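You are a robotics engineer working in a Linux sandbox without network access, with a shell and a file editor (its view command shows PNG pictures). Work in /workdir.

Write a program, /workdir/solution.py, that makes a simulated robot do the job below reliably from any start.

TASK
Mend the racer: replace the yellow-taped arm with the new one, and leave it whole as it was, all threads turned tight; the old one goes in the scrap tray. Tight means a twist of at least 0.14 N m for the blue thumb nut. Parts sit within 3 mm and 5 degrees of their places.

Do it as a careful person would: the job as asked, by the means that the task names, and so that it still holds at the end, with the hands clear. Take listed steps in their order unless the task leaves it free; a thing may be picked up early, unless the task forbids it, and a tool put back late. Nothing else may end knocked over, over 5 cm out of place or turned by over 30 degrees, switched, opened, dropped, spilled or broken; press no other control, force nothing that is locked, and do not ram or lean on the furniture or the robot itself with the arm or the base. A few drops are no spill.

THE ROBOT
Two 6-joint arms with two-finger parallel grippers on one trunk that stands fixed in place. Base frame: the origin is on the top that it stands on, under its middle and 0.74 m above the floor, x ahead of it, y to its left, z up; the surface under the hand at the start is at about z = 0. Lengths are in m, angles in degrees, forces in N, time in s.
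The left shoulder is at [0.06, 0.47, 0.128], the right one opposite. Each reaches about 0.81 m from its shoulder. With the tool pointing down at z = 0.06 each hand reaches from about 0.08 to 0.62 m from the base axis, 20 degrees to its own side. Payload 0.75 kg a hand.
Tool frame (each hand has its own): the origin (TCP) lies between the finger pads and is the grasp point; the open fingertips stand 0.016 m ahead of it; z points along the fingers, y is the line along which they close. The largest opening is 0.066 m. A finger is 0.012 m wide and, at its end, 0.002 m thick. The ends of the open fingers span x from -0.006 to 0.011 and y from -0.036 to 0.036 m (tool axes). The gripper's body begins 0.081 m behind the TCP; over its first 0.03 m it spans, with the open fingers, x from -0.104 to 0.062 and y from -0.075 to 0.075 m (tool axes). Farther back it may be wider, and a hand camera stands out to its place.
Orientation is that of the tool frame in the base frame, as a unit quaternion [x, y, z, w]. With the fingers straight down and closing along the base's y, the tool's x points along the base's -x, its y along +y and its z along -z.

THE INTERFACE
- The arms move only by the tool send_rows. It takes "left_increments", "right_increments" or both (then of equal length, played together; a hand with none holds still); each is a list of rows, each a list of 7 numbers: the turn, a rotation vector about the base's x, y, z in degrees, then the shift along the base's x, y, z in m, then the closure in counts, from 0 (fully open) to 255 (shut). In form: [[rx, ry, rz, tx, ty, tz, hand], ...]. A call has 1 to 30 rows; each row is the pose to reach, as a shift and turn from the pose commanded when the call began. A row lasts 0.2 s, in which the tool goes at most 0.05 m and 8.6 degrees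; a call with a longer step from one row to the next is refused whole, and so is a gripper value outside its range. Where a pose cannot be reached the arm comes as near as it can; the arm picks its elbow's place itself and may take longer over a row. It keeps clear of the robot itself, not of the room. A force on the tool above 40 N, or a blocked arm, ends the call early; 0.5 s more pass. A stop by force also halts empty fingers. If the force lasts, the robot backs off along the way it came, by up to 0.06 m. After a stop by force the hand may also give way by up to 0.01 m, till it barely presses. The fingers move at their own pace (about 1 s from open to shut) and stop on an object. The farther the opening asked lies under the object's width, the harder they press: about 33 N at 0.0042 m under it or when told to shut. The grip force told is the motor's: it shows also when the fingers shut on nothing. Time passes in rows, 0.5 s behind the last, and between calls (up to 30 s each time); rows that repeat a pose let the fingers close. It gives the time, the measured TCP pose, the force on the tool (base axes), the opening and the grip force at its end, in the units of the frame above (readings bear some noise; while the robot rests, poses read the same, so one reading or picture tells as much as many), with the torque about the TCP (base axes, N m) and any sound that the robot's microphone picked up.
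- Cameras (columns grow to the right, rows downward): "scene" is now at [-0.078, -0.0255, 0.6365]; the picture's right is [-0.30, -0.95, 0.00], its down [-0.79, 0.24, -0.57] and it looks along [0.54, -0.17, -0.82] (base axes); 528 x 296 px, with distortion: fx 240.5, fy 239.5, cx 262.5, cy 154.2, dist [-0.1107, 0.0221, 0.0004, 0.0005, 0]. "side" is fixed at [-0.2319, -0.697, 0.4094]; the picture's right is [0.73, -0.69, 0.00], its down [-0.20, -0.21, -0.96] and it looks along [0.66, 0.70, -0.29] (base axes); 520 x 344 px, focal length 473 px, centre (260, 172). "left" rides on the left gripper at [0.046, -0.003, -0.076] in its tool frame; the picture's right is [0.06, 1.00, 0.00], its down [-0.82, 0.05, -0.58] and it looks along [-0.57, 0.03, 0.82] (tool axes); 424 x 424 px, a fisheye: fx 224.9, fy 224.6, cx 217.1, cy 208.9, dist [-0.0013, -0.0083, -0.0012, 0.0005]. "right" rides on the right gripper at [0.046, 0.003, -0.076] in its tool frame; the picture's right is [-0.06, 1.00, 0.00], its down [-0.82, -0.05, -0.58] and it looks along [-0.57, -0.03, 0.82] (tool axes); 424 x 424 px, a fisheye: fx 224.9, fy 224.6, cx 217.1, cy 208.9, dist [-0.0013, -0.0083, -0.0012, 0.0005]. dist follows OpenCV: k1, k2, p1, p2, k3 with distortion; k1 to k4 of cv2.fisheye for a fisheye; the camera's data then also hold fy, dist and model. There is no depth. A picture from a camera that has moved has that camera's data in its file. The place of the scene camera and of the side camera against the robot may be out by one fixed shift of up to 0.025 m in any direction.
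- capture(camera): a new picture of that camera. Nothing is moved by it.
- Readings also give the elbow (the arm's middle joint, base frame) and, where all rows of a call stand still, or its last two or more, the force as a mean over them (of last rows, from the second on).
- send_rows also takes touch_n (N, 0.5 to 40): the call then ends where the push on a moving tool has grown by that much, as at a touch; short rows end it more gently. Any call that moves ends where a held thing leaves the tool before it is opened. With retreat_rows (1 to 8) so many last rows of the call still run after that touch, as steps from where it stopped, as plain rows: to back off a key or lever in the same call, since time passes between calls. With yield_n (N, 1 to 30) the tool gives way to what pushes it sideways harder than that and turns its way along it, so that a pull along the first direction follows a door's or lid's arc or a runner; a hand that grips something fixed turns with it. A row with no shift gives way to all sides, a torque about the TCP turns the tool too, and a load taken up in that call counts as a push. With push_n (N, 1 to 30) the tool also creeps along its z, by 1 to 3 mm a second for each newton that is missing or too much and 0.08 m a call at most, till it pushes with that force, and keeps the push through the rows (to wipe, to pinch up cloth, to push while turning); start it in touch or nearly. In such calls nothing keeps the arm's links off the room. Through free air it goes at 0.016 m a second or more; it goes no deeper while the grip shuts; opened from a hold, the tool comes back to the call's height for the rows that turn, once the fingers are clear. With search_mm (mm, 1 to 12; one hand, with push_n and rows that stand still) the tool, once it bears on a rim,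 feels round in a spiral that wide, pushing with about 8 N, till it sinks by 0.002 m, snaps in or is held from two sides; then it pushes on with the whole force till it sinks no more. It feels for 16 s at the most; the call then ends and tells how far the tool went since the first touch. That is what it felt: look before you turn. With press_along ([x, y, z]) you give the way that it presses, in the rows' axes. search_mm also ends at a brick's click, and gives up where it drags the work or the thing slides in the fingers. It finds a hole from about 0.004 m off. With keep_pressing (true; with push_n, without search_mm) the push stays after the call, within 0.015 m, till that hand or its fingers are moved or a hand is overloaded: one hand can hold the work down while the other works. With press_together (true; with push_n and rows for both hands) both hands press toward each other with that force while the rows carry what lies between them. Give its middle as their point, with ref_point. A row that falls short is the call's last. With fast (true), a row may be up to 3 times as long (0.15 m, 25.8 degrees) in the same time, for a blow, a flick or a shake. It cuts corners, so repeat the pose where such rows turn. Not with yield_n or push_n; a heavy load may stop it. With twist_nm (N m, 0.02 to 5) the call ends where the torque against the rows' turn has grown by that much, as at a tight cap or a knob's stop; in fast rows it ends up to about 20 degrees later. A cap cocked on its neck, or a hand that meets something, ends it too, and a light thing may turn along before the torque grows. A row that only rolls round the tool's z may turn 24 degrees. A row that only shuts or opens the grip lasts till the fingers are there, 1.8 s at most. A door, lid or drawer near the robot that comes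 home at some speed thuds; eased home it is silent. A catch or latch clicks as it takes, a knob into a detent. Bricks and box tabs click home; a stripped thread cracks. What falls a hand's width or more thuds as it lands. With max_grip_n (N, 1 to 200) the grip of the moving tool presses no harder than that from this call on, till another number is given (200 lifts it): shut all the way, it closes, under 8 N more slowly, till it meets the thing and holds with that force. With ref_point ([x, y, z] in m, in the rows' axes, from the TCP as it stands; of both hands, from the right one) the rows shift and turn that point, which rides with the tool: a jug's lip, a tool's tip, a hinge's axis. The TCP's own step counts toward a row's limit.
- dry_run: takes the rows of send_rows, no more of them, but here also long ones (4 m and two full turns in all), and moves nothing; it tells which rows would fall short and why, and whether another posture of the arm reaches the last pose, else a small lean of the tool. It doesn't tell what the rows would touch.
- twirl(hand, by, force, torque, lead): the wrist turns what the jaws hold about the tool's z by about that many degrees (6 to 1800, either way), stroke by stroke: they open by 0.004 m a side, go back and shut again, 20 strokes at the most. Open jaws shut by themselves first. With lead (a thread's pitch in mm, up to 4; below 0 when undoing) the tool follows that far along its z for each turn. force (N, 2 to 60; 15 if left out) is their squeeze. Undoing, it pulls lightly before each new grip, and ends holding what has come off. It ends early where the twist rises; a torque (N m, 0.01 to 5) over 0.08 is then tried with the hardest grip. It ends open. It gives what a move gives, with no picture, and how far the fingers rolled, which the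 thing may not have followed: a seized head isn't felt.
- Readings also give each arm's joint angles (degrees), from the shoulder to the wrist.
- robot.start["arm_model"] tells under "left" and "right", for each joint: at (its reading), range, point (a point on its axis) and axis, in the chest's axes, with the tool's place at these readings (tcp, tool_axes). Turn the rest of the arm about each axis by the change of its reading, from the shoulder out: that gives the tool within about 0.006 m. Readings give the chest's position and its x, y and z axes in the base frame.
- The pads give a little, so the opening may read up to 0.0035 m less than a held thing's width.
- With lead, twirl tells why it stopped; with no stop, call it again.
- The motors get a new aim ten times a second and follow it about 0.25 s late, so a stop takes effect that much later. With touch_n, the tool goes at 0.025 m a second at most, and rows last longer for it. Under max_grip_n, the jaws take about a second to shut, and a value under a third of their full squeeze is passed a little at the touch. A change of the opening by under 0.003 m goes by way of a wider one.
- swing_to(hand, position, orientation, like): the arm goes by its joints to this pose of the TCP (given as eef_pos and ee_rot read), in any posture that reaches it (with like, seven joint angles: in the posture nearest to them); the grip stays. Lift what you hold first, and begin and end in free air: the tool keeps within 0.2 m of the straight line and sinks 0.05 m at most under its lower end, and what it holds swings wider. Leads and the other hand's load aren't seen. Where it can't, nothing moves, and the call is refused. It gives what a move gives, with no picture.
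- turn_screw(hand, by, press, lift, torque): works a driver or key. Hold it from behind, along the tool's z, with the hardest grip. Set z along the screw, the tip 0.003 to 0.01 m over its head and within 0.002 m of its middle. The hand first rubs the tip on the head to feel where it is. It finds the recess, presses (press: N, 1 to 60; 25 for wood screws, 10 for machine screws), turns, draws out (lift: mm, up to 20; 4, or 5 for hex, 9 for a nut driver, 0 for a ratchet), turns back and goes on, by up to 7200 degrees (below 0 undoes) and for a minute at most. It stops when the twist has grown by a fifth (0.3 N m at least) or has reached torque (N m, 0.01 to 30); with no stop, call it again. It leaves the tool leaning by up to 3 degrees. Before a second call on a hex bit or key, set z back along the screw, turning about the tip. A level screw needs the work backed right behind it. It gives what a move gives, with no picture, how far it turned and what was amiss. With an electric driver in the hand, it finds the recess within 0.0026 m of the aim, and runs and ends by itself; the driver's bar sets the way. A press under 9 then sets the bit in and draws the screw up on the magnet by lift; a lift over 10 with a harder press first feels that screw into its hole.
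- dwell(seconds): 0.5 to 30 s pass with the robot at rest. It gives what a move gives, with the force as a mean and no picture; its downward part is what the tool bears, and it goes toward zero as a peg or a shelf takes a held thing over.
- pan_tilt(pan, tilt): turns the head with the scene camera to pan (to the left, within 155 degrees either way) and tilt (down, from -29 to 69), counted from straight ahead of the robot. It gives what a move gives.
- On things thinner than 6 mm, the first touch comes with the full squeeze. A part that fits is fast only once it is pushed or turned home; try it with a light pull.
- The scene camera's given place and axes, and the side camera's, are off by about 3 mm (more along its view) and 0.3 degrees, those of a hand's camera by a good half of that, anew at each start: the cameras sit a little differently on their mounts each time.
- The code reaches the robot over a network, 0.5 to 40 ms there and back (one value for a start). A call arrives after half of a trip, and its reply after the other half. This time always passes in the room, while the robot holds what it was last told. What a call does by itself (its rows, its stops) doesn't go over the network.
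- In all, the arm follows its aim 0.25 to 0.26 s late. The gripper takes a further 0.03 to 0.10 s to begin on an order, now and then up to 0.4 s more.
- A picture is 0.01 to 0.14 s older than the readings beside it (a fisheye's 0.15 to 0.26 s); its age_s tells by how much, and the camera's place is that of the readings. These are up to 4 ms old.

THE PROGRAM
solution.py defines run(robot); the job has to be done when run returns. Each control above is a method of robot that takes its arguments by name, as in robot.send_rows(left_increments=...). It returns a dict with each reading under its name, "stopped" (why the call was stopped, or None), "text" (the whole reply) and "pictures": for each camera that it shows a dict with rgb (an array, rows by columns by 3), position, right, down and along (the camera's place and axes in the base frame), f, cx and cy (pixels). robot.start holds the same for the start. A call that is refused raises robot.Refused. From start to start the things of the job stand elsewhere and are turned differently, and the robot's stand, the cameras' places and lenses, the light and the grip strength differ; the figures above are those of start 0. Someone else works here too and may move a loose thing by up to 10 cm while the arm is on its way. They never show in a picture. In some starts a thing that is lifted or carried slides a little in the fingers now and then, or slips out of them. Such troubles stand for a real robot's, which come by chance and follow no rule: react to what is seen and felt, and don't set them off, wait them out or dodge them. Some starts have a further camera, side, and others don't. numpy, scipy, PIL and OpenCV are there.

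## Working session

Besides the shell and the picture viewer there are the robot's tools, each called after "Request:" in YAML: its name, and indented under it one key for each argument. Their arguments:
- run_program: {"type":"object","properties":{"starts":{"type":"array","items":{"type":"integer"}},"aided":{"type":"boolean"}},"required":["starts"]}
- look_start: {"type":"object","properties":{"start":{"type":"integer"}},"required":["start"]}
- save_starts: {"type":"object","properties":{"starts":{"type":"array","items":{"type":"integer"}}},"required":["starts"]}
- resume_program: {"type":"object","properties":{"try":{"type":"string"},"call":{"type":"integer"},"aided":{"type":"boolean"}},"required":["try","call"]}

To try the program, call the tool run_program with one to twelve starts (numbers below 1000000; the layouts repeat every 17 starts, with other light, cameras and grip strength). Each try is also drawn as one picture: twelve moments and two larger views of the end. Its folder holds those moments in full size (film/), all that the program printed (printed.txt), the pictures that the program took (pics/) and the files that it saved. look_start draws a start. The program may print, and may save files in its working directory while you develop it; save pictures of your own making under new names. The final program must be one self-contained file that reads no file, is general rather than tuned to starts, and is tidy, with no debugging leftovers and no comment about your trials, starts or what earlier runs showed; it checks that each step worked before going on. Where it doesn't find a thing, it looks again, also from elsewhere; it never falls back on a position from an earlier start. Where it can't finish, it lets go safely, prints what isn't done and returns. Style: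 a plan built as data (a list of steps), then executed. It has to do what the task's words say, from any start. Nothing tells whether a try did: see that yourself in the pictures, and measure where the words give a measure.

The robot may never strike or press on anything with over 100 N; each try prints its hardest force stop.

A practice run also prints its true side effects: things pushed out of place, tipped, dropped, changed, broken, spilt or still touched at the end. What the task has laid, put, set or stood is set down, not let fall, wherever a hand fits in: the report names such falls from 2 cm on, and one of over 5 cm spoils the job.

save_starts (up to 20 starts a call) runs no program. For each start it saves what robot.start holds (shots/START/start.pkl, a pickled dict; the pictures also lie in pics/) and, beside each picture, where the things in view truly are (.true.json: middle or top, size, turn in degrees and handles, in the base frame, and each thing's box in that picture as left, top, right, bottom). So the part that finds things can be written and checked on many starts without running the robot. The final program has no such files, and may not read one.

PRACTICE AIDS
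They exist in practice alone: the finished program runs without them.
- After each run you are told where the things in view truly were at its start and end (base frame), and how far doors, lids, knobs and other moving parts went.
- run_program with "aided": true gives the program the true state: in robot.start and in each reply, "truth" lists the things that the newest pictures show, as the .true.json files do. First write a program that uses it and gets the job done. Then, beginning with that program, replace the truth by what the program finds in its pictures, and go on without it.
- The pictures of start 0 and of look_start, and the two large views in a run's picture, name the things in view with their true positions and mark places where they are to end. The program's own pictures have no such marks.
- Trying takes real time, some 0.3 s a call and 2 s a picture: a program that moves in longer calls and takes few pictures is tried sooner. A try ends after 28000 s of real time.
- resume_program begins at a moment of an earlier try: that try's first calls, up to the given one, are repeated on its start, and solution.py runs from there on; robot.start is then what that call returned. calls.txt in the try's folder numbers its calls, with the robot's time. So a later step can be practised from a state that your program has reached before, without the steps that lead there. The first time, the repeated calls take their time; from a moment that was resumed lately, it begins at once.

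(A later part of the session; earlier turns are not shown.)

View /workdir/v/a.png

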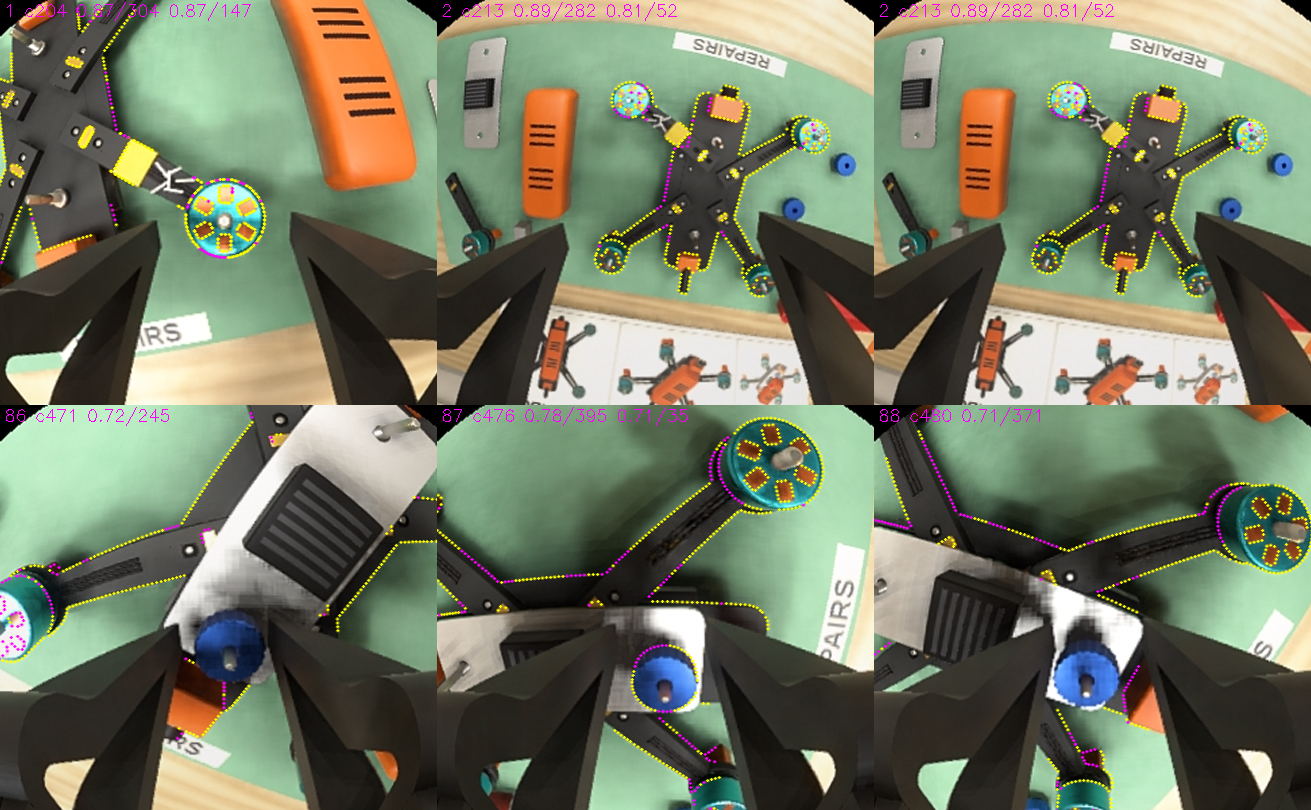

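```bash
cd /workdir; ls; wc -l geo.py sight.py parts.py hand.py job.py solution.py devh.py; cat geo.py
```

```text
P1.json
V.pkl
__pycache__
ba.py
devh.py
dump.py
dv.py
e1.py
ed.py
exphead.py
fake.py
geo.py
hand.py
job.py
kin0.py
lib0.py
model0.py
mont.py
moves.py
parts.py
pics
rect.py
runs
shots
sight.py
sol_dev.py
solution.py
start0
sysid.py
t1.py
t10.py
t11.py
t12.py
t2.py
t3.py
t4.py
t5.py
t6.py
t7.py
t8.py
t9.py
tf.py
tr.sh
trk0.py
v
  166 geo.py
  206 sight.py
  151 parts.py
  202 hand.py
  527 job.py
   36 solution.py
   73 devh.py
 1361 total
import copy
import functools

import cv2
import numpy as np
from scipy.optimize import least_squares
from scipy.spatial.transform import Rotation


def turn(axis, degrees):
    T = np.eye(4)
    T[:3, :3] = Rotation.from_euler(axis, degrees, degrees=True).as_matrix()
    return T


def shift(x=0.0, y=0.0, z=0.0):
    T = np.eye(4)
    T[:3, 3] = x, y, z
    return T


def inv(T):
    out = np.eye(4)
    out[:3, :3] = T[:3, :3].T
    out[:3, 3] = -T[:3, :3].T @ T[:3, 3]
    return out


def carry(T, points):
    return np.asarray(points, float) @ T[:3, :3].T + T[:3, 3]


def step(v):
    """The pose with shift v[:3] and rotation vector v[3:] (degrees)."""
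    T = shift(*v[:3])
    T[:3, :3] = Rotation.from_rotvec(v[3:], degrees=True).as_matrix()
    return T


def unstep(T):
    return np.r_[T[:3, 3], Rotation.from_matrix(T[:3, :3]).as_rotvec(degrees=True)]


def unit(v):
    return v / (np.linalg.norm(v, axis=-1, keepdims=True) + 1e-12)


def between(a, b, share):
    return a @ step(share * unstep(inv(a) @ b))


def apart(a, b, size=20.0):
    """How far two poses differ, for a thing of this size."""
    return np.linalg.norm((a - b) * [size, size, size, 1], axis=(-2, -1))


def tilt(pose):
    """The angle between the pose's z and the vertical."""
    return np.degrees(np.arccos(np.clip(pose[..., 2, 2], -1, 1)))


def heading(pose):
    return np.degrees(np.arctan2(pose[1, 0], pose[0, 0]))


class Lens:
    """Maps between pixels and directions in a camera's own frame."""

    def __init__(self, pic):
        self.f = np.array([pic["f"], pic.get("fy", pic["f"])], float)
        self.c = np.array([pic["cx"], pic["cy"]], float)
        self.size = np.array(pic["rgb"].shape[1::-1])
        self.fisheye = pic.get("model") == "fisheye"
        k = np.r_[pic.get("dist", []), np.zeros(5)]
        self.angle = a = np.linspace(0, 1.5 if self.fisheye else 1.1, 2000)
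        if self.fisheye:
            self.radius = a * (1 + k[0] * a**2 + k[1] * a**4 + k[2] * a**6 + k[3] * a**8)
        else:
            r = np.tan(a)
            self.radius = np.maximum.accumulate(r * (1 + k[0] * r**2 + k[1] * r**4 + k[4] * r**6))

    def pixels(self, p):
        rho = np.hypot(p[..., 0], p[..., 1]) + 1e-12
        r = np.interp(np.arctan2(rho, p[..., 2]), self.angle, self.radius, right=9.0)
        return p[..., :2] * (r / rho)[..., None] * self.f + self.c

    def rays(self, uv):
        d = (np.asarray(uv, float) - self.c) / self.f
        r = np.hypot(d[..., 0], d[..., 1]) + 1e-12
        a = np.interp(r, self.radius, self.angle)
        return np.concatenate([d * (np.sin(a) / r)[..., None], np.cos(a)[..., None]], -1)

    def sees(self, uv, margin=3):
        ok = np.all((uv > margin) & (uv < self.size - 1 - margin), -1)
        if self.fisheye:
            ok &= np.linalg.norm(uv - self.c, axis=-1) < 238 - margin
        return ok


def disc(radius, n=24):
    a = (np.arange(n) + 0.5) * 2 * np.pi / n
    return radius / np.cos(np.pi / n / 1.3) * np.c_[np.cos(a), np.sin(a)]


def rect(x0, x1, width, corner=0.0):
    """Outline from x0 to x1, centred in y, with rounded corners."""
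    a = np.radians(np.linspace(0, 90, 5) if corner else [0.0])
    w = width / 2 - corner
    centres = [(x1 - corner, w), (x0 + corner, w), (x0 + corner, -w), (x1 - corner, -w)]
    return np.vstack([c + corner * np.c_[np.cos(a + k * np.pi / 2), np.sin(a + k * np.pi / 2)]
                      for k, c in enumerate(np.array(centres))])


class Solid:
    """A convex body through outlines stacked along z; rings are (z, outline)."""

    def __init__(self, stuff, rings, at=np.eye(4), traced=True):
        self.stuff, self.traced = stuff, traced
        v = carry(at, np.array([np.c_[o, np.full(len(o), z)] for z, o in rings]))
        m, n = v.shape[:2]
        nxt = np.roll(v, -1, 1)
        side = unit(np.cross(nxt[1:] - v[:-1], v[1:] - nxt[:-1]))
        up = np.tile(at[:3, 2], (1, n, 1))
        bands = np.concatenate([-up, side, up])
        self.normals = np.vstack([side.reshape(-1, 3), -at[:3, 2], at[:3, 2]])
        self.offsets = (v.reshape(-1, 3) @ self.normals.T).max(0)
        self.corners = v.reshape(-1, 3)
        self.centre = (self.corners.max(0) + self.corners.min(0)) / 2
        self.radius = np.linalg.norm(self.corners - self.centre, axis=1).max()
        rims = np.stack([v, nxt, bands[:-1], bands[1:]], 2).reshape(-1, 4, 3)
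        seams = np.stack([v[:-1], v[1:], side, np.roll(side, 1, 1)], 2).reshape(-1, 4, 3)
        self.edges = np.vstack([rims, seams])

    def moved(self, T):
        other = copy.copy(self)
        other.normals, other.centre, other.corners = self.normals @ T[:3, :3].T, carry(T, self.centre), carry(T, self.corners)
        other.offsets = self.offsets + other.normals @ T[:3, 3]
        other.edges = self.edges @ T[:3, :3].T + np.outer([1, 1, 0, 0], T[:3, 3])
        return other

    def distance(self, points, limit):
        """The least distance of the points from the body, limit at the most."""
        near = points[np.linalg.norm(points - self.centre, axis=1) < self.radius + limit]
        return (near @ self.normals.T - self.offsets).max(1).min(initial=limit)

    def frame(self, spacing=3.0):
        """Points along the body's edges."""
        return np.vstack([np.linspace(a, b, int(np.linalg.norm(b - a) / spacing) + 1, endpoint=False)
                          for a, b in self.edges[:, :2]])

    def hit(self, eye, rays):
        """Distance along each ray to the body, inf where it misses."""
        out = np.full(len(rays), np.inf)
        c = self.centre - eye
        near = np.flatnonzero(c @ c - np.maximum(rays @ c, 0) ** 2 < self.radius**2)
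        if len(near):
            slope = rays[near] @ self.normals.T
            t = (self.offsets - self.normals @ eye) / np.where(slope == 0, 1e-12, slope)
            enter = np.where(slope < 0, t, 0).max(1)
            leave = np.where(slope >= 0, t, np.inf).min(1)
            out[near] = np.where((enter < leave) & (enter > 0), enter, np.inf)
        return out


def prism(stuff, outline, z0, z1, at=np.eye(4), traced=True):
    return Solid(stuff, [(z0, outline), (z1, outline)], at, traced)
```

```bash
cd /workdir; cat sight.py parts.py
```

```text
from geo import *

PAINT = {
    "ground": (115, 160, 120), "dark": (50, 48, 47), "orange": (215, 110, 45), "teal": (25, 130, 130),
    "copper": (175, 100, 55), "steel": (170, 165, 160), "yellow": (200, 165, 55), "silver": (200, 198, 195),
    "blue": (45, 85, 175), "rib": (100, 100, 105), "red": (190, 50, 45), 
    "wood": (190, 160, 110), "mixed": (0, 0, 0),
}
TINT = {
    "ground": (90, 155, 0.14, 0.5, 66, 999), "dark": (0, 360, 0, 0.5, 0, 100), "orange": (11, 34, 0.52, 1, 50, 999),
    "teal": (156, 200, 0.3, 1, 30, 999), "copper": (10, 45, 0.2, 1, 50, 999), "yellow": (38, 60, 0.55, 1, 70, 999),
    "silver": (0, 360, 0, 0.18, 70, 999), "blue": (203, 245, 0.45, 1, 30, 999), "rib": (0, 360, 0, 0.25, 0, 170),
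    "red": (-15, 12, 0.5, 1, 50, 999), "wood": (28, 65, 0.2, 0.58, 70, 999),
}
STUFF = {name: k for k, name in enumerate(PAINT)}
RGB = np.array(list(PAINT.values()), np.float32)
WIDE = ((16, 7), (10, 4), (6, 2), (4, 1), (3, 0.7))
NEAR = WIDE[1:]
BLOOM = 0.5


def cast(scene, eye, rays):
    """For each ray: the distance to the first solid, its running number and its stuff."""
    depth, who, stuff = np.full(len(rays), np.inf), np.full(len(rays), -1), np.zeros(len(rays), int)
    k = 0
    for solids, pose in scene:
        start, local = carry(inv(pose), eye), rays @ pose[:3, :3]
        for solid in solids:
            t = solid.hit(start, local)
            first = t < depth
            depth[first], who[first], stuff[first] = t[first], k, STUFF[solid.stuff]
            k += 1
    return depth, who, stuff


def seen_from_above(solids, pose, count=150):
    """Evenly spread points of the solids' upper side, and their stuff."""
    corners = carry(pose, np.vstack([s.corners for s in solids]))
    grid = np.mgrid[0:1:61j, 0:1:61j, 0:1].reshape(3, -1).T * np.ptp(corners, axis=0) + corners.min(0)
    eye = corners.mean(0) + [0, 0, 3000]
    rays = unit(grid - eye)
    depth, _, stuff = cast([(solids, pose)], eye, rays)
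    chosen = np.random.default_rng(0).permutation(np.flatnonzero(np.isfinite(depth) & (stuff != STUFF["mixed"])))[:count]
    return eye + rays[chosen] * depth[chosen, None], stuff[chosen]


class Fit:
    """A part's pose as found in a picture, with the share and the number of outline points that agree."""

    def __init__(self, pose, share=0.0, count=0.0):
        self.pose, self.share, self.count = pose, share, count


class View:
    """A picture and the pose of the camera that took it. A scene is a list of (solids, pose)."""

    def __init__(self, pic, eye):
        self.lens, self.eye = Lens(pic), eye
        rgb = pic["rgb"].astype(np.float32)
        r, g, b = cv2.blur(rgb, (5, 5))[::3, ::3].reshape(-1, 3).T
        board = (g > 1.06 * r) & (g > 1.04 * b) & (g < 2.2 * r) & (g > 45) & (g < 250)
        if board.sum() > 150:
            board &= g >= np.percentile(g[board], 40)
            rgb *= RGB[0] / np.median([r[board], g[board], b[board]], 1).astype(np.float32)
        self.rgb = rgb

    def tints(self):
        """For each stuff, a map of the pixels that have its colour."""
        h, s, v = cv2.split(cv2.cvtColor(np.maximum(cv2.GaussianBlur(self.rgb, (0, 0), 0.7), 1), cv2.COLOR_RGB2HSV))
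        maps = np.zeros((len(PAINT), *h.shape), bool)
        for name, (h0, h1, s0, s1, v0, v1) in TINT.items():
            maps[STUFF[name]] = ((h - h0) % 360 <= h1 - h0) & (s >= s0) & (s <= s1) & (v >= v0) & (v <= v1)
        maps[STUFF["dark"]] &= ~maps[STUFF["ground"]]
        return maps

    def pixels(self, points):
        return self.lens.pixels(carry(inv(self.eye), points))

    def rays(self, uv):
        return self.lens.rays(uv) @ self.eye[:3, :3].T

    def on_level(self, uv, z):
        """Where the rays of these pixels meet the level z."""
        rays = self.rays(uv)
        return self.eye[:3, 3] + rays * ((z - self.eye[2, 3]) / np.minimum(rays[..., 2:], -1e-3))

    def cast(self, scene, uv):
        return cast(scene, self.eye[:3, 3], self.rays(uv))

    def expected(self, scene):
        """The stuff that the scene puts at each pixel."""
        height, width = self.rgb.shape[:2]
        v, u = np.mgrid[1.5:height:4, 1.5:width:4]
        stuff = self.cast(scene, np.c_[u.ravel(), v.ravel()])[2].reshape(u.shape).astype(np.uint8)
        return cv2.resize(stuff, (width, height), interpolation=cv2.INTER_NEAREST)

    def guesses(self, solids, key, rests, others, allowed, count=4):
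        """The resting poses in which the solids' colours agree best with the picture, with their scores."""
        tints, known = self.tints(), self.expected(others)
        bare = tints[STUFF["ground"]] | tints[STUFF["wood"]]
        taken = np.array([cv2.dilate(np.uint8(known == k), np.ones((5, 5))) > 0 for k in range(len(PAINT))])
        size = int(85 * self.lens.f[0] / self.eye[2, 3])
        filled = cv2.morphologyEx(np.uint8(~bare & ~tints[STUFF["red"]]), cv2.MORPH_CLOSE, np.ones((5, 5)))
        large = cv2.morphologyEx(filled, cv2.MORPH_OPEN, cv2.getStructuringElement(cv2.MORPH_ELLIPSE, (size, size)))
        blind = taken[STUFF["mixed"]] | (large > 0)
        merit = np.where(tints, ~taken, np.where(bare, -1, 0.5 * (known == 0)))
        merit = np.array([cv2.blur(np.float32(m * ~blind), (3, 3)) for m in merit])
        seeds = cv2.blur(np.float32(tints[STUFF[key]] & ~taken[STUFF[key]] & ~blind), (13, 13)) > 0.02
        seeds = np.argwhere(seeds)[:, ::-1]
        found = []
        for rest in rests:
            points, stuff = seen_from_above(solids, rest)
            anchor = points[stuff == STUFF[key]].mean(0)
            places = np.unique(np.round(self.on_level(seeds, anchor[2]) / 4) * [4, 4, 0], axis=0)
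            places = places[allowed(places)]
            places = places[::len(places) // 1500 + 1]
            for yaw in range(0, 360 * bool(len(places)), 10):
                spin = turn("z", yaw) @ shift(-anchor[0], -anchor[1])
                uv = self.pixels(places[:, None] + carry(spin, points))
                u, v = np.moveaxis(np.clip(np.round(uv).astype(int), 0, self.lens.size - 1), -1, 0)
                scores = (merit[stuff, v, u] * self.lens.sees(uv)).mean(1)
                found += [(scores[k], shift(*places[k]) @ spin @ rest) for k in np.argsort(-scores)[:3]]
        corners, best = np.vstack([s.corners[::6] for s in solids]), []
        for score, pose in sorted(found, key=lambda f: -f[0]):
            if score > 0.15 and len(best) < count and all(
                    np.linalg.norm(carry(pose, corners) - carry(other, corners), axis=1).mean() > 12 for _, other in best):
                best.append((score, pose))
        return best

    def outline(self, solids, pose, others, spacing=3.0):
        """Visible points of the solids' outlines: place on the part, pixel, normal, stuff inside and outside."""
        edges = np.vstack([s.edges for s in solids])
        owner = np.concatenate([np.full(len(s.edges), k if s.traced else -9) for k, s in enumerate(solids)])
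        sight = edges[:, 0] - carry(inv(pose), self.eye[:3, 3])
        rim = np.flatnonzero(((sight * edges[:, 2]).sum(1) * (sight * edges[:, 3]).sum(1) < 0) & (owner >= 0))
        ends = self.pixels(carry(pose, edges[rim, :2]))
        length = np.minimum(np.linalg.norm(ends[:, 0] - ends[:, 1], axis=1), 300) / spacing
        run = np.r_[0, np.cumsum(length)]
        marks = np.arange(0.5, run[-1])
        j = np.searchsorted(run, marks) - 1
        e, part = rim[j], (marks - run[j]) / length[j]
        way = edges[e, 1] - edges[e, 0]
        points = edges[e, 0] + part[:, None] * way
        uv = self.pixels(carry(pose, points))
        along = unit(self.pixels(carry(pose, points + 0.05 * unit(way))) - uv)
        normal = along[:, ::-1] * [1, -1]
        outward = self.pixels(carry(pose, points + 0.05 * unit(edges[e, 2] + edges[e, 3]))) - uv
        normal *= np.sign((normal * outward).sum(1))[:, None]
        probes = [(-1.2, 0), (-1, 1.2), (-1, -1.2), (1.2, 0), (1.2, 1.2), (1.2, -1.2), (2.5, 0)]
        depth, who, stuff = (a.reshape(len(probes), -1) for a in self.cast(
            [(solids, pose)] + others, np.vstack([uv + a * normal + b * along for a, b in probes])))
        ok = self.lens.sees(uv, 5) & (who[0] == owner[e]) & (depth[3] > depth[0] - 3)
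        ok &= (stuff[:3] == stuff[0]).all(0) & (stuff[3:] == stuff[3]).all(0) & (stuff[3] != STUFF["mixed"])
        ok &= np.linalg.norm(RGB[stuff[0]] - RGB[stuff[3]], axis=1) > 45
        self.dev = e[ok], part[ok]  # DEV
        return points[ok], uv[ok], normal[ok], stuff[0][ok], stuff[3][ok]

    def edges_near(self, uv, normal, inner, outer, reach):
        """Offsets and weights of the fitting colour steps along each normal."""
        s = np.arange(-reach - 2.5, reach + 2.6, 0.5)
        profile = 0
        for side in (-0.8, 0, 0.8):
            q = (uv[:, None] + s[:, None] * normal[:, None] + side * normal[:, None, ::-1] * [-1, 1]).astype(np.float32)
            profile = profile + cv2.remap(self.rgb, q[..., 0], q[..., 1], cv2.INTER_CUBIC, None, cv2.BORDER_REPLICATE) / 3
        jump, inside, outside, s = profile[:, 2:-6] - profile[:, 6:-2], profile[:, :-8], profile[:, 8:], s[4:-4]
        size = np.linalg.norm(jump, axis=2) + 1e-6
        paint, ground = RGB[inner][:, None], RGB[outer][:, None]
        shade = np.clip((inside * paint).sum(2, keepdims=True) / (paint**2).sum(2, keepdims=True), 0.4, 1)
        wanted = shade * paint - np.where((outer == 0)[:, None, None], outside, np.maximum(shade, 0.7) * ground)
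        agree = np.maximum((jump * unit(wanted)).sum(2) / size, 0)
        hues = np.linalg.norm(unit(paint) - unit(ground), axis=2)
        unlike = np.where(hues > 0.3, np.minimum(np.linalg.norm(unit(paint) - unit(outside), axis=2) / (0.4 * hues + 1e-6), 1), 1)
        strength = np.minimum(size / (0.3 * np.linalg.norm(paint - ground, axis=2)), 1) * (agree * unlike) ** 2
        left, mid, right = size[:, :-2], size[:, 1:-1], size[:, 2:]
        peak = (mid >= left) & (mid > right) & (mid > 10)
        a, b = inside.mean(2)[:, 1:-1] + 1, outside.mean(2)[:, 1:-1] + 1
        offset = s[1:-1] + peak * 0.25 * (left - right) / np.where(peak, left - 2 * mid + right, 1)
        return offset - BLOOM * (a - b) / (abs(a) + abs(b)), peak * strength[:, 1:-1]

    def fit(self, solids, pose, others, spread, axes=np.eye(3), stages=NEAR, prior=None):
        """Moves the solids till their outlines lie on the picture's edges.

        spread says how far the pose may be from the prior: three shifts and three turns along the given axes.
        """
        frame = shift(*carry(pose, np.mean([s.centre for s in solids], 0)))
        frame[:3, :3] = axes
        held = inv(frame) @ (pose if prior is None else prior)
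        x, firm = unstep(inv(frame) @ pose @ inv(held)), 1 / np.square(spread)
        for reach, sigma in stages:
            points, uv, normal, inner, outer = self.outline(solids, pose, others)
            if len(points) < 8:
                return Fit(pose)
            offset, weight = self.edges_near(uv, normal, inner, outer, reach)
            for _ in range(4):
                now, *moved = [((self.pixels(carry(frame @ step(x + d) @ held, points)) - uv) * normal).sum(1)
                               for d in np.r_[np.zeros((1, 6)), 0.01 * np.eye(6)]]
                slope = (np.array(moved) - now).T / 0.01
                votes = weight * np.exp(-0.5 * ((offset - now[:, None]) / sigma) ** 2)
                best = np.arange(len(votes)), votes.argmax(1)
                w = votes[best] / (2 * sigma**2)
                x += np.linalg.solve(slope.T @ (slope * w[:, None]) + np.diag(firm),
                                     slope.T @ (w * (offset[best] - now)) - firm * x)
            pose = frame @ step(x) @ held
        good = np.minimum(votes[best] / 0.4, 1)
        self.last = dict(uv=uv + now[:, None] * normal, sc=votes[best], res=offset[best] - now, X=points, n=normal, a=inner, b=outer, e=self.dev[0], fr=self.dev[1], H=slope.T @ (slope * w[:, None]) + np.diag(firm))  # DEV
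        return Fit(pose, good.mean(), good.sum())
from geo import *

DOWN = np.diag([-1.0, 1.0, -1.0, 1.0])
TIP = 16.9
BOARD = 9.0
STUD = 44.0
MOTOR = 103.0
SLOTS = (45, 135, -135, -45)


def arm_solids(taped=False, at=np.eye(4)):
    motor = at @ shift(MOTOR)
    beam = np.array([(16, -8.3), (48, -8.2), (92, -6.35), (92, 6.35), (48, 8.2), (16, 8.3)])
    solids = [prism("dark", beam, 28.5, 34, at), prism("dark", disc(14.9), 28.5, 34, motor),
              prism("dark", disc(12), 34, 38.7, motor), prism("teal", disc(13.7), 38.7, 54, motor),
              prism("mixed", disc(2.5, 8), 54, 65, motor, False),
              Solid("orange", [(9, rect(99, 107.4, 20.4)), (28.5, rect(97.3, 108, 12))], at),
              prism("yellow", rect(28, 31.9, 9.7), 34, 34.1, at)]
    solids += [prism("copper", rect(5.5, 11.4, 4.5), 54, 54.1, motor @ turn("z", 60 * k)) for k in range(6)]
    if taped:
        solids += [prism("yellow", rect(51.4, 63.5, 16.3), 28.1, 35.6, at),
                   prism("mixed", rect(64.5, 82, 17), 34, 36, at, False)]
    return solids


def canopy_solids():
    rings = [(37, rect(-61.8, 61.8, 44.4, 9.3))]
    for a in np.radians([0, 30, 60, 90]):
        d = 6.15 * (1 - np.cos(a))
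        rings.append((64.05 - 6.15 * (1 - np.sin(a)), rect(d - 61, 61 - d, 42 - 2 * d, 9.3 - d)))
    return [Solid("orange", rings)] + [prism("dark", rect(x - 1.55, x + 1.55, 24.1), 64.05, 64.15)
                                       for x in (-28, -20, -12, 12, 20, 28)]


def plate_solids():
    return ([prism("silver", rect(-57.9, 57.9, 43.8, 6), 34.5, 36.6), prism("dark", rect(-14.85, 14.85, 29.8), 36.6, 48.6)]
            + [prism("rib", rect(x - 0.85, x + 0.85, 23.8), 48.6, 48.9) for x in range(-10, 11, 4)])


def nut_solids():
    return [prism("blue", disc(11.1), 41.9, 50), prism("blue", disc(6, 12), 36.6, 41.9)]


def body_solids():
    return [prism("dark", rect(-84, 84, 44.2, 8.2), 25.1, 28.5), prism("dark", rect(-33, 33, 66.1, 5), 25.1, 28.5),
            prism("dark", rect(-50, 50, 36), 9, 25.1, traced=False),
            prism("orange", rect(-82.6, -65.6, 23.2), 28.5, 48.2),
            prism("dark", disc(6.4, 12), -91.9, -82.6, shift(z=40.8) @ turn("y", 90)),
            prism("orange", rect(66.5, 81.5, 19.2), 28.5, 38.2),
            prism("dark", disc(4.4, 12), 0, 25, shift(78.7, 0, 35.6) @ turn("y", 58)),
            *[prism("mixed", disc(2.5, 8), 28.5, 58, shift(x), False) for x in (-STUD, STUD)]]


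def finger_solids(gap, stuff="dark"):
    """Both fingers in the tool frame. As "mixed" they are a little larger, to mask what they hide."""
    more = 0.8 * (stuff == "mixed")
    solids = []
    for side in (1, -1):
        def section(x0, x1, thickness):
            y0, y1 = sorted([side * (gap / 2 - more), side * (gap / 2 + thickness + more)])
            return np.array([(x1 + more, y1), (x0 - more, y1), (x0 - more, y0), (x1 + more, y0)])
        solids += [Solid(stuff, [(-28, section(-9.65, 18.25, 16.2)), (TIP, section(-2, 8.05, 1.8))]),
                   Solid("mixed", [(-70, section(-30, 26, 70)), (-38, section(-14, 22, 70))], traced=False),
                   Solid("mixed", [(-40, section(-14, 22, 32)), (-26, section(-11, 20, 21))], traced=False)]
    return solids


def resting(solids, roll=0.0, pitch=0.0):
    """The pose in which solids, turned so, lie on the board."""
    pose = turn("y", pitch) @ turn("x", roll)
    return shift(z=BOARD - min(carry(pose, s.corners)[:, 2].min() for s in solids)) @ pose


def tray_solids():
    def wall(out, length, yaw):
        return Solid("red", [(9, rect(out - 6, out - 3, length - 8)), (37, rect(out - 3, out, length - 6))], turn("z", yaw))

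    return [prism("red", rect(-80, 80, 70), 9, 13), wall(85, 80, 0), wall(40, 170, 90), wall(85, 80, 180), wall(40, 170, 270)]


def surroundings():
    """What the hands keep away from: the robot's mast and feet, and the leaflet at the back of the bench."""
    return [prism("mixed", disc(55), 0, 700), *[prism("mixed", disc(85), 0, 160, shift(60, y)) for y in (-470, 470)],
            Solid("mixed", [(0, rect(505, 800, 1600)), (280, rect(600, 800, 1600))])]


@functools.cache
def gripper_points(gap):
    """Points on the edges of the fingers, the gripper's body and its camera, in the tool frame."""
    fingers = finger_solids(gap)
    bulk = [*fingers[2::3], prism("dark", rect(-20, 24, 150), -81, -55), prism("dark", rect(-104, 62, 150), -111, -81),
            prism("dark", rect(25, 72, 44), -100, -68)]
    return np.vstack([s.frame(3) for s in fingers[::3]] + [s.frame(12) for s in bulk])


class Grips:
    """The tool poses, in a part's frame, in which the fingers close on a centre; the less their cost, the better."""

    def __init__(self, centre, width, depth, headings, cost, play, inset=3.0):
        ways = [(h, lean) for h in headings for lean in range(-180, 180, 10)]
        self.centre, self.width, self.play = centre, width, play
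        self.costs = np.array([cost(*way) for way in ways])
        self.poses = np.array([shift(*centre) @ turn("z", h) @ turn("y", lean) @ DOWN @ shift(-inset, 0, depth - TIP)
                               for h, lean in ways])


class Part:
    """A thing on the bench. Its pose is kept against its base: a hand, the racer's body, or None for the bench."""

    def __init__(self, name, solids, colour, lies=((0, 0),), grips=None, seat=None, holes=None, entry=0.0):
        self.name, self.solids, self.colour, self.grips = name, solids, colour, grips
        self.seat, self.holes, self.entry = seat, holes, entry
        self.rests = [resting(solids, *lie) for lie in lies]
        self.points = np.vstack([s.frame(8) for s in solids])
        self.centre = (self.points.min(0) + self.points.max(0)) / 2
        self.base, self.local, self.sure = None, None, False

    @property
    def pose(self):
        return self.local if self.base is None else self.base.pose @ self.local

    @property
    def place(self):
        return carry(self.pose, self.centre)

    def put(self, pose, base):
        self.base, self.local = base, pose if base is None else inv(base.pose) @ pose


def make_parts():
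    def upright(_, lean):
        return (lean / 4) ** 2

    def root_in_view(heading, lean):
        return ((abs(heading) - 25) / 20) ** 2 + ((lean - 20) / 15) ** 2

    arm_lies = ((0, -13), (0, 0), (93, -8), (-93, -8))
    roots = [(23, 0, 28.5), (37, 0, 28.5)]
    bell = Grips((MOTOR, 0, 46.5), 27.4, 6.5, range(-175, 180, 10), root_in_view, [1, 0.5, 1, 1.5, 2, 2])
    head = Grips((0, 0, 46), 22.2, 5.5, range(0, 360, 30), upright, [2, 0.5, 0.5, 0.3, 0.3, 0.3], inset=0.7)
    parts = [Part("body", body_solids(), "orange"), Part("tray", tray_solids(), "red"),
             Part("canopy", canopy_solids(), "orange", ((0, 0), (90, 0), (-90, 0), (180, 0)),
                  Grips((0, 0, 50), 43.5, 6.5, (0, 180), upright, [2, 0.5, 1, 1, 2, 1]), np.eye(4), [(-STUD, 0, 37), (STUD, 0, 37)], 14),
             Part("plate", plate_solids(), "silver", ((0, 0), (180, 0)),
                  Grips((0, 0, 42.6), 29.8, 3.6, (0, 180), upright, [2, 0.5, 1, 1, 2, 1]), np.eye(4), [(-STUD, 0, 34.5), (STUD, 0, 34.5)], 24),
             Part("old arm", arm_solids(taped=True), "teal", arm_lies, bell, None, roots, 5),
             Part("new arm", arm_solids(), "teal", arm_lies, bell, None, roots, 5)]
    parts += [Part(name, nut_solids(), "blue", ((0, 0), (90, 0), (180, 0)), head, shift(x), [(0, 0, 36.6)], 22)
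              for name, x in (("front nut", -STUD), ("rear nut", STUD))]
    parts += [Part(f"arm {k}", arm_solids(), "teal", arm_lies, bell, None, roots, 5) for k in (1, 2, 3)]
    return {part.name: part for part in parts}
```

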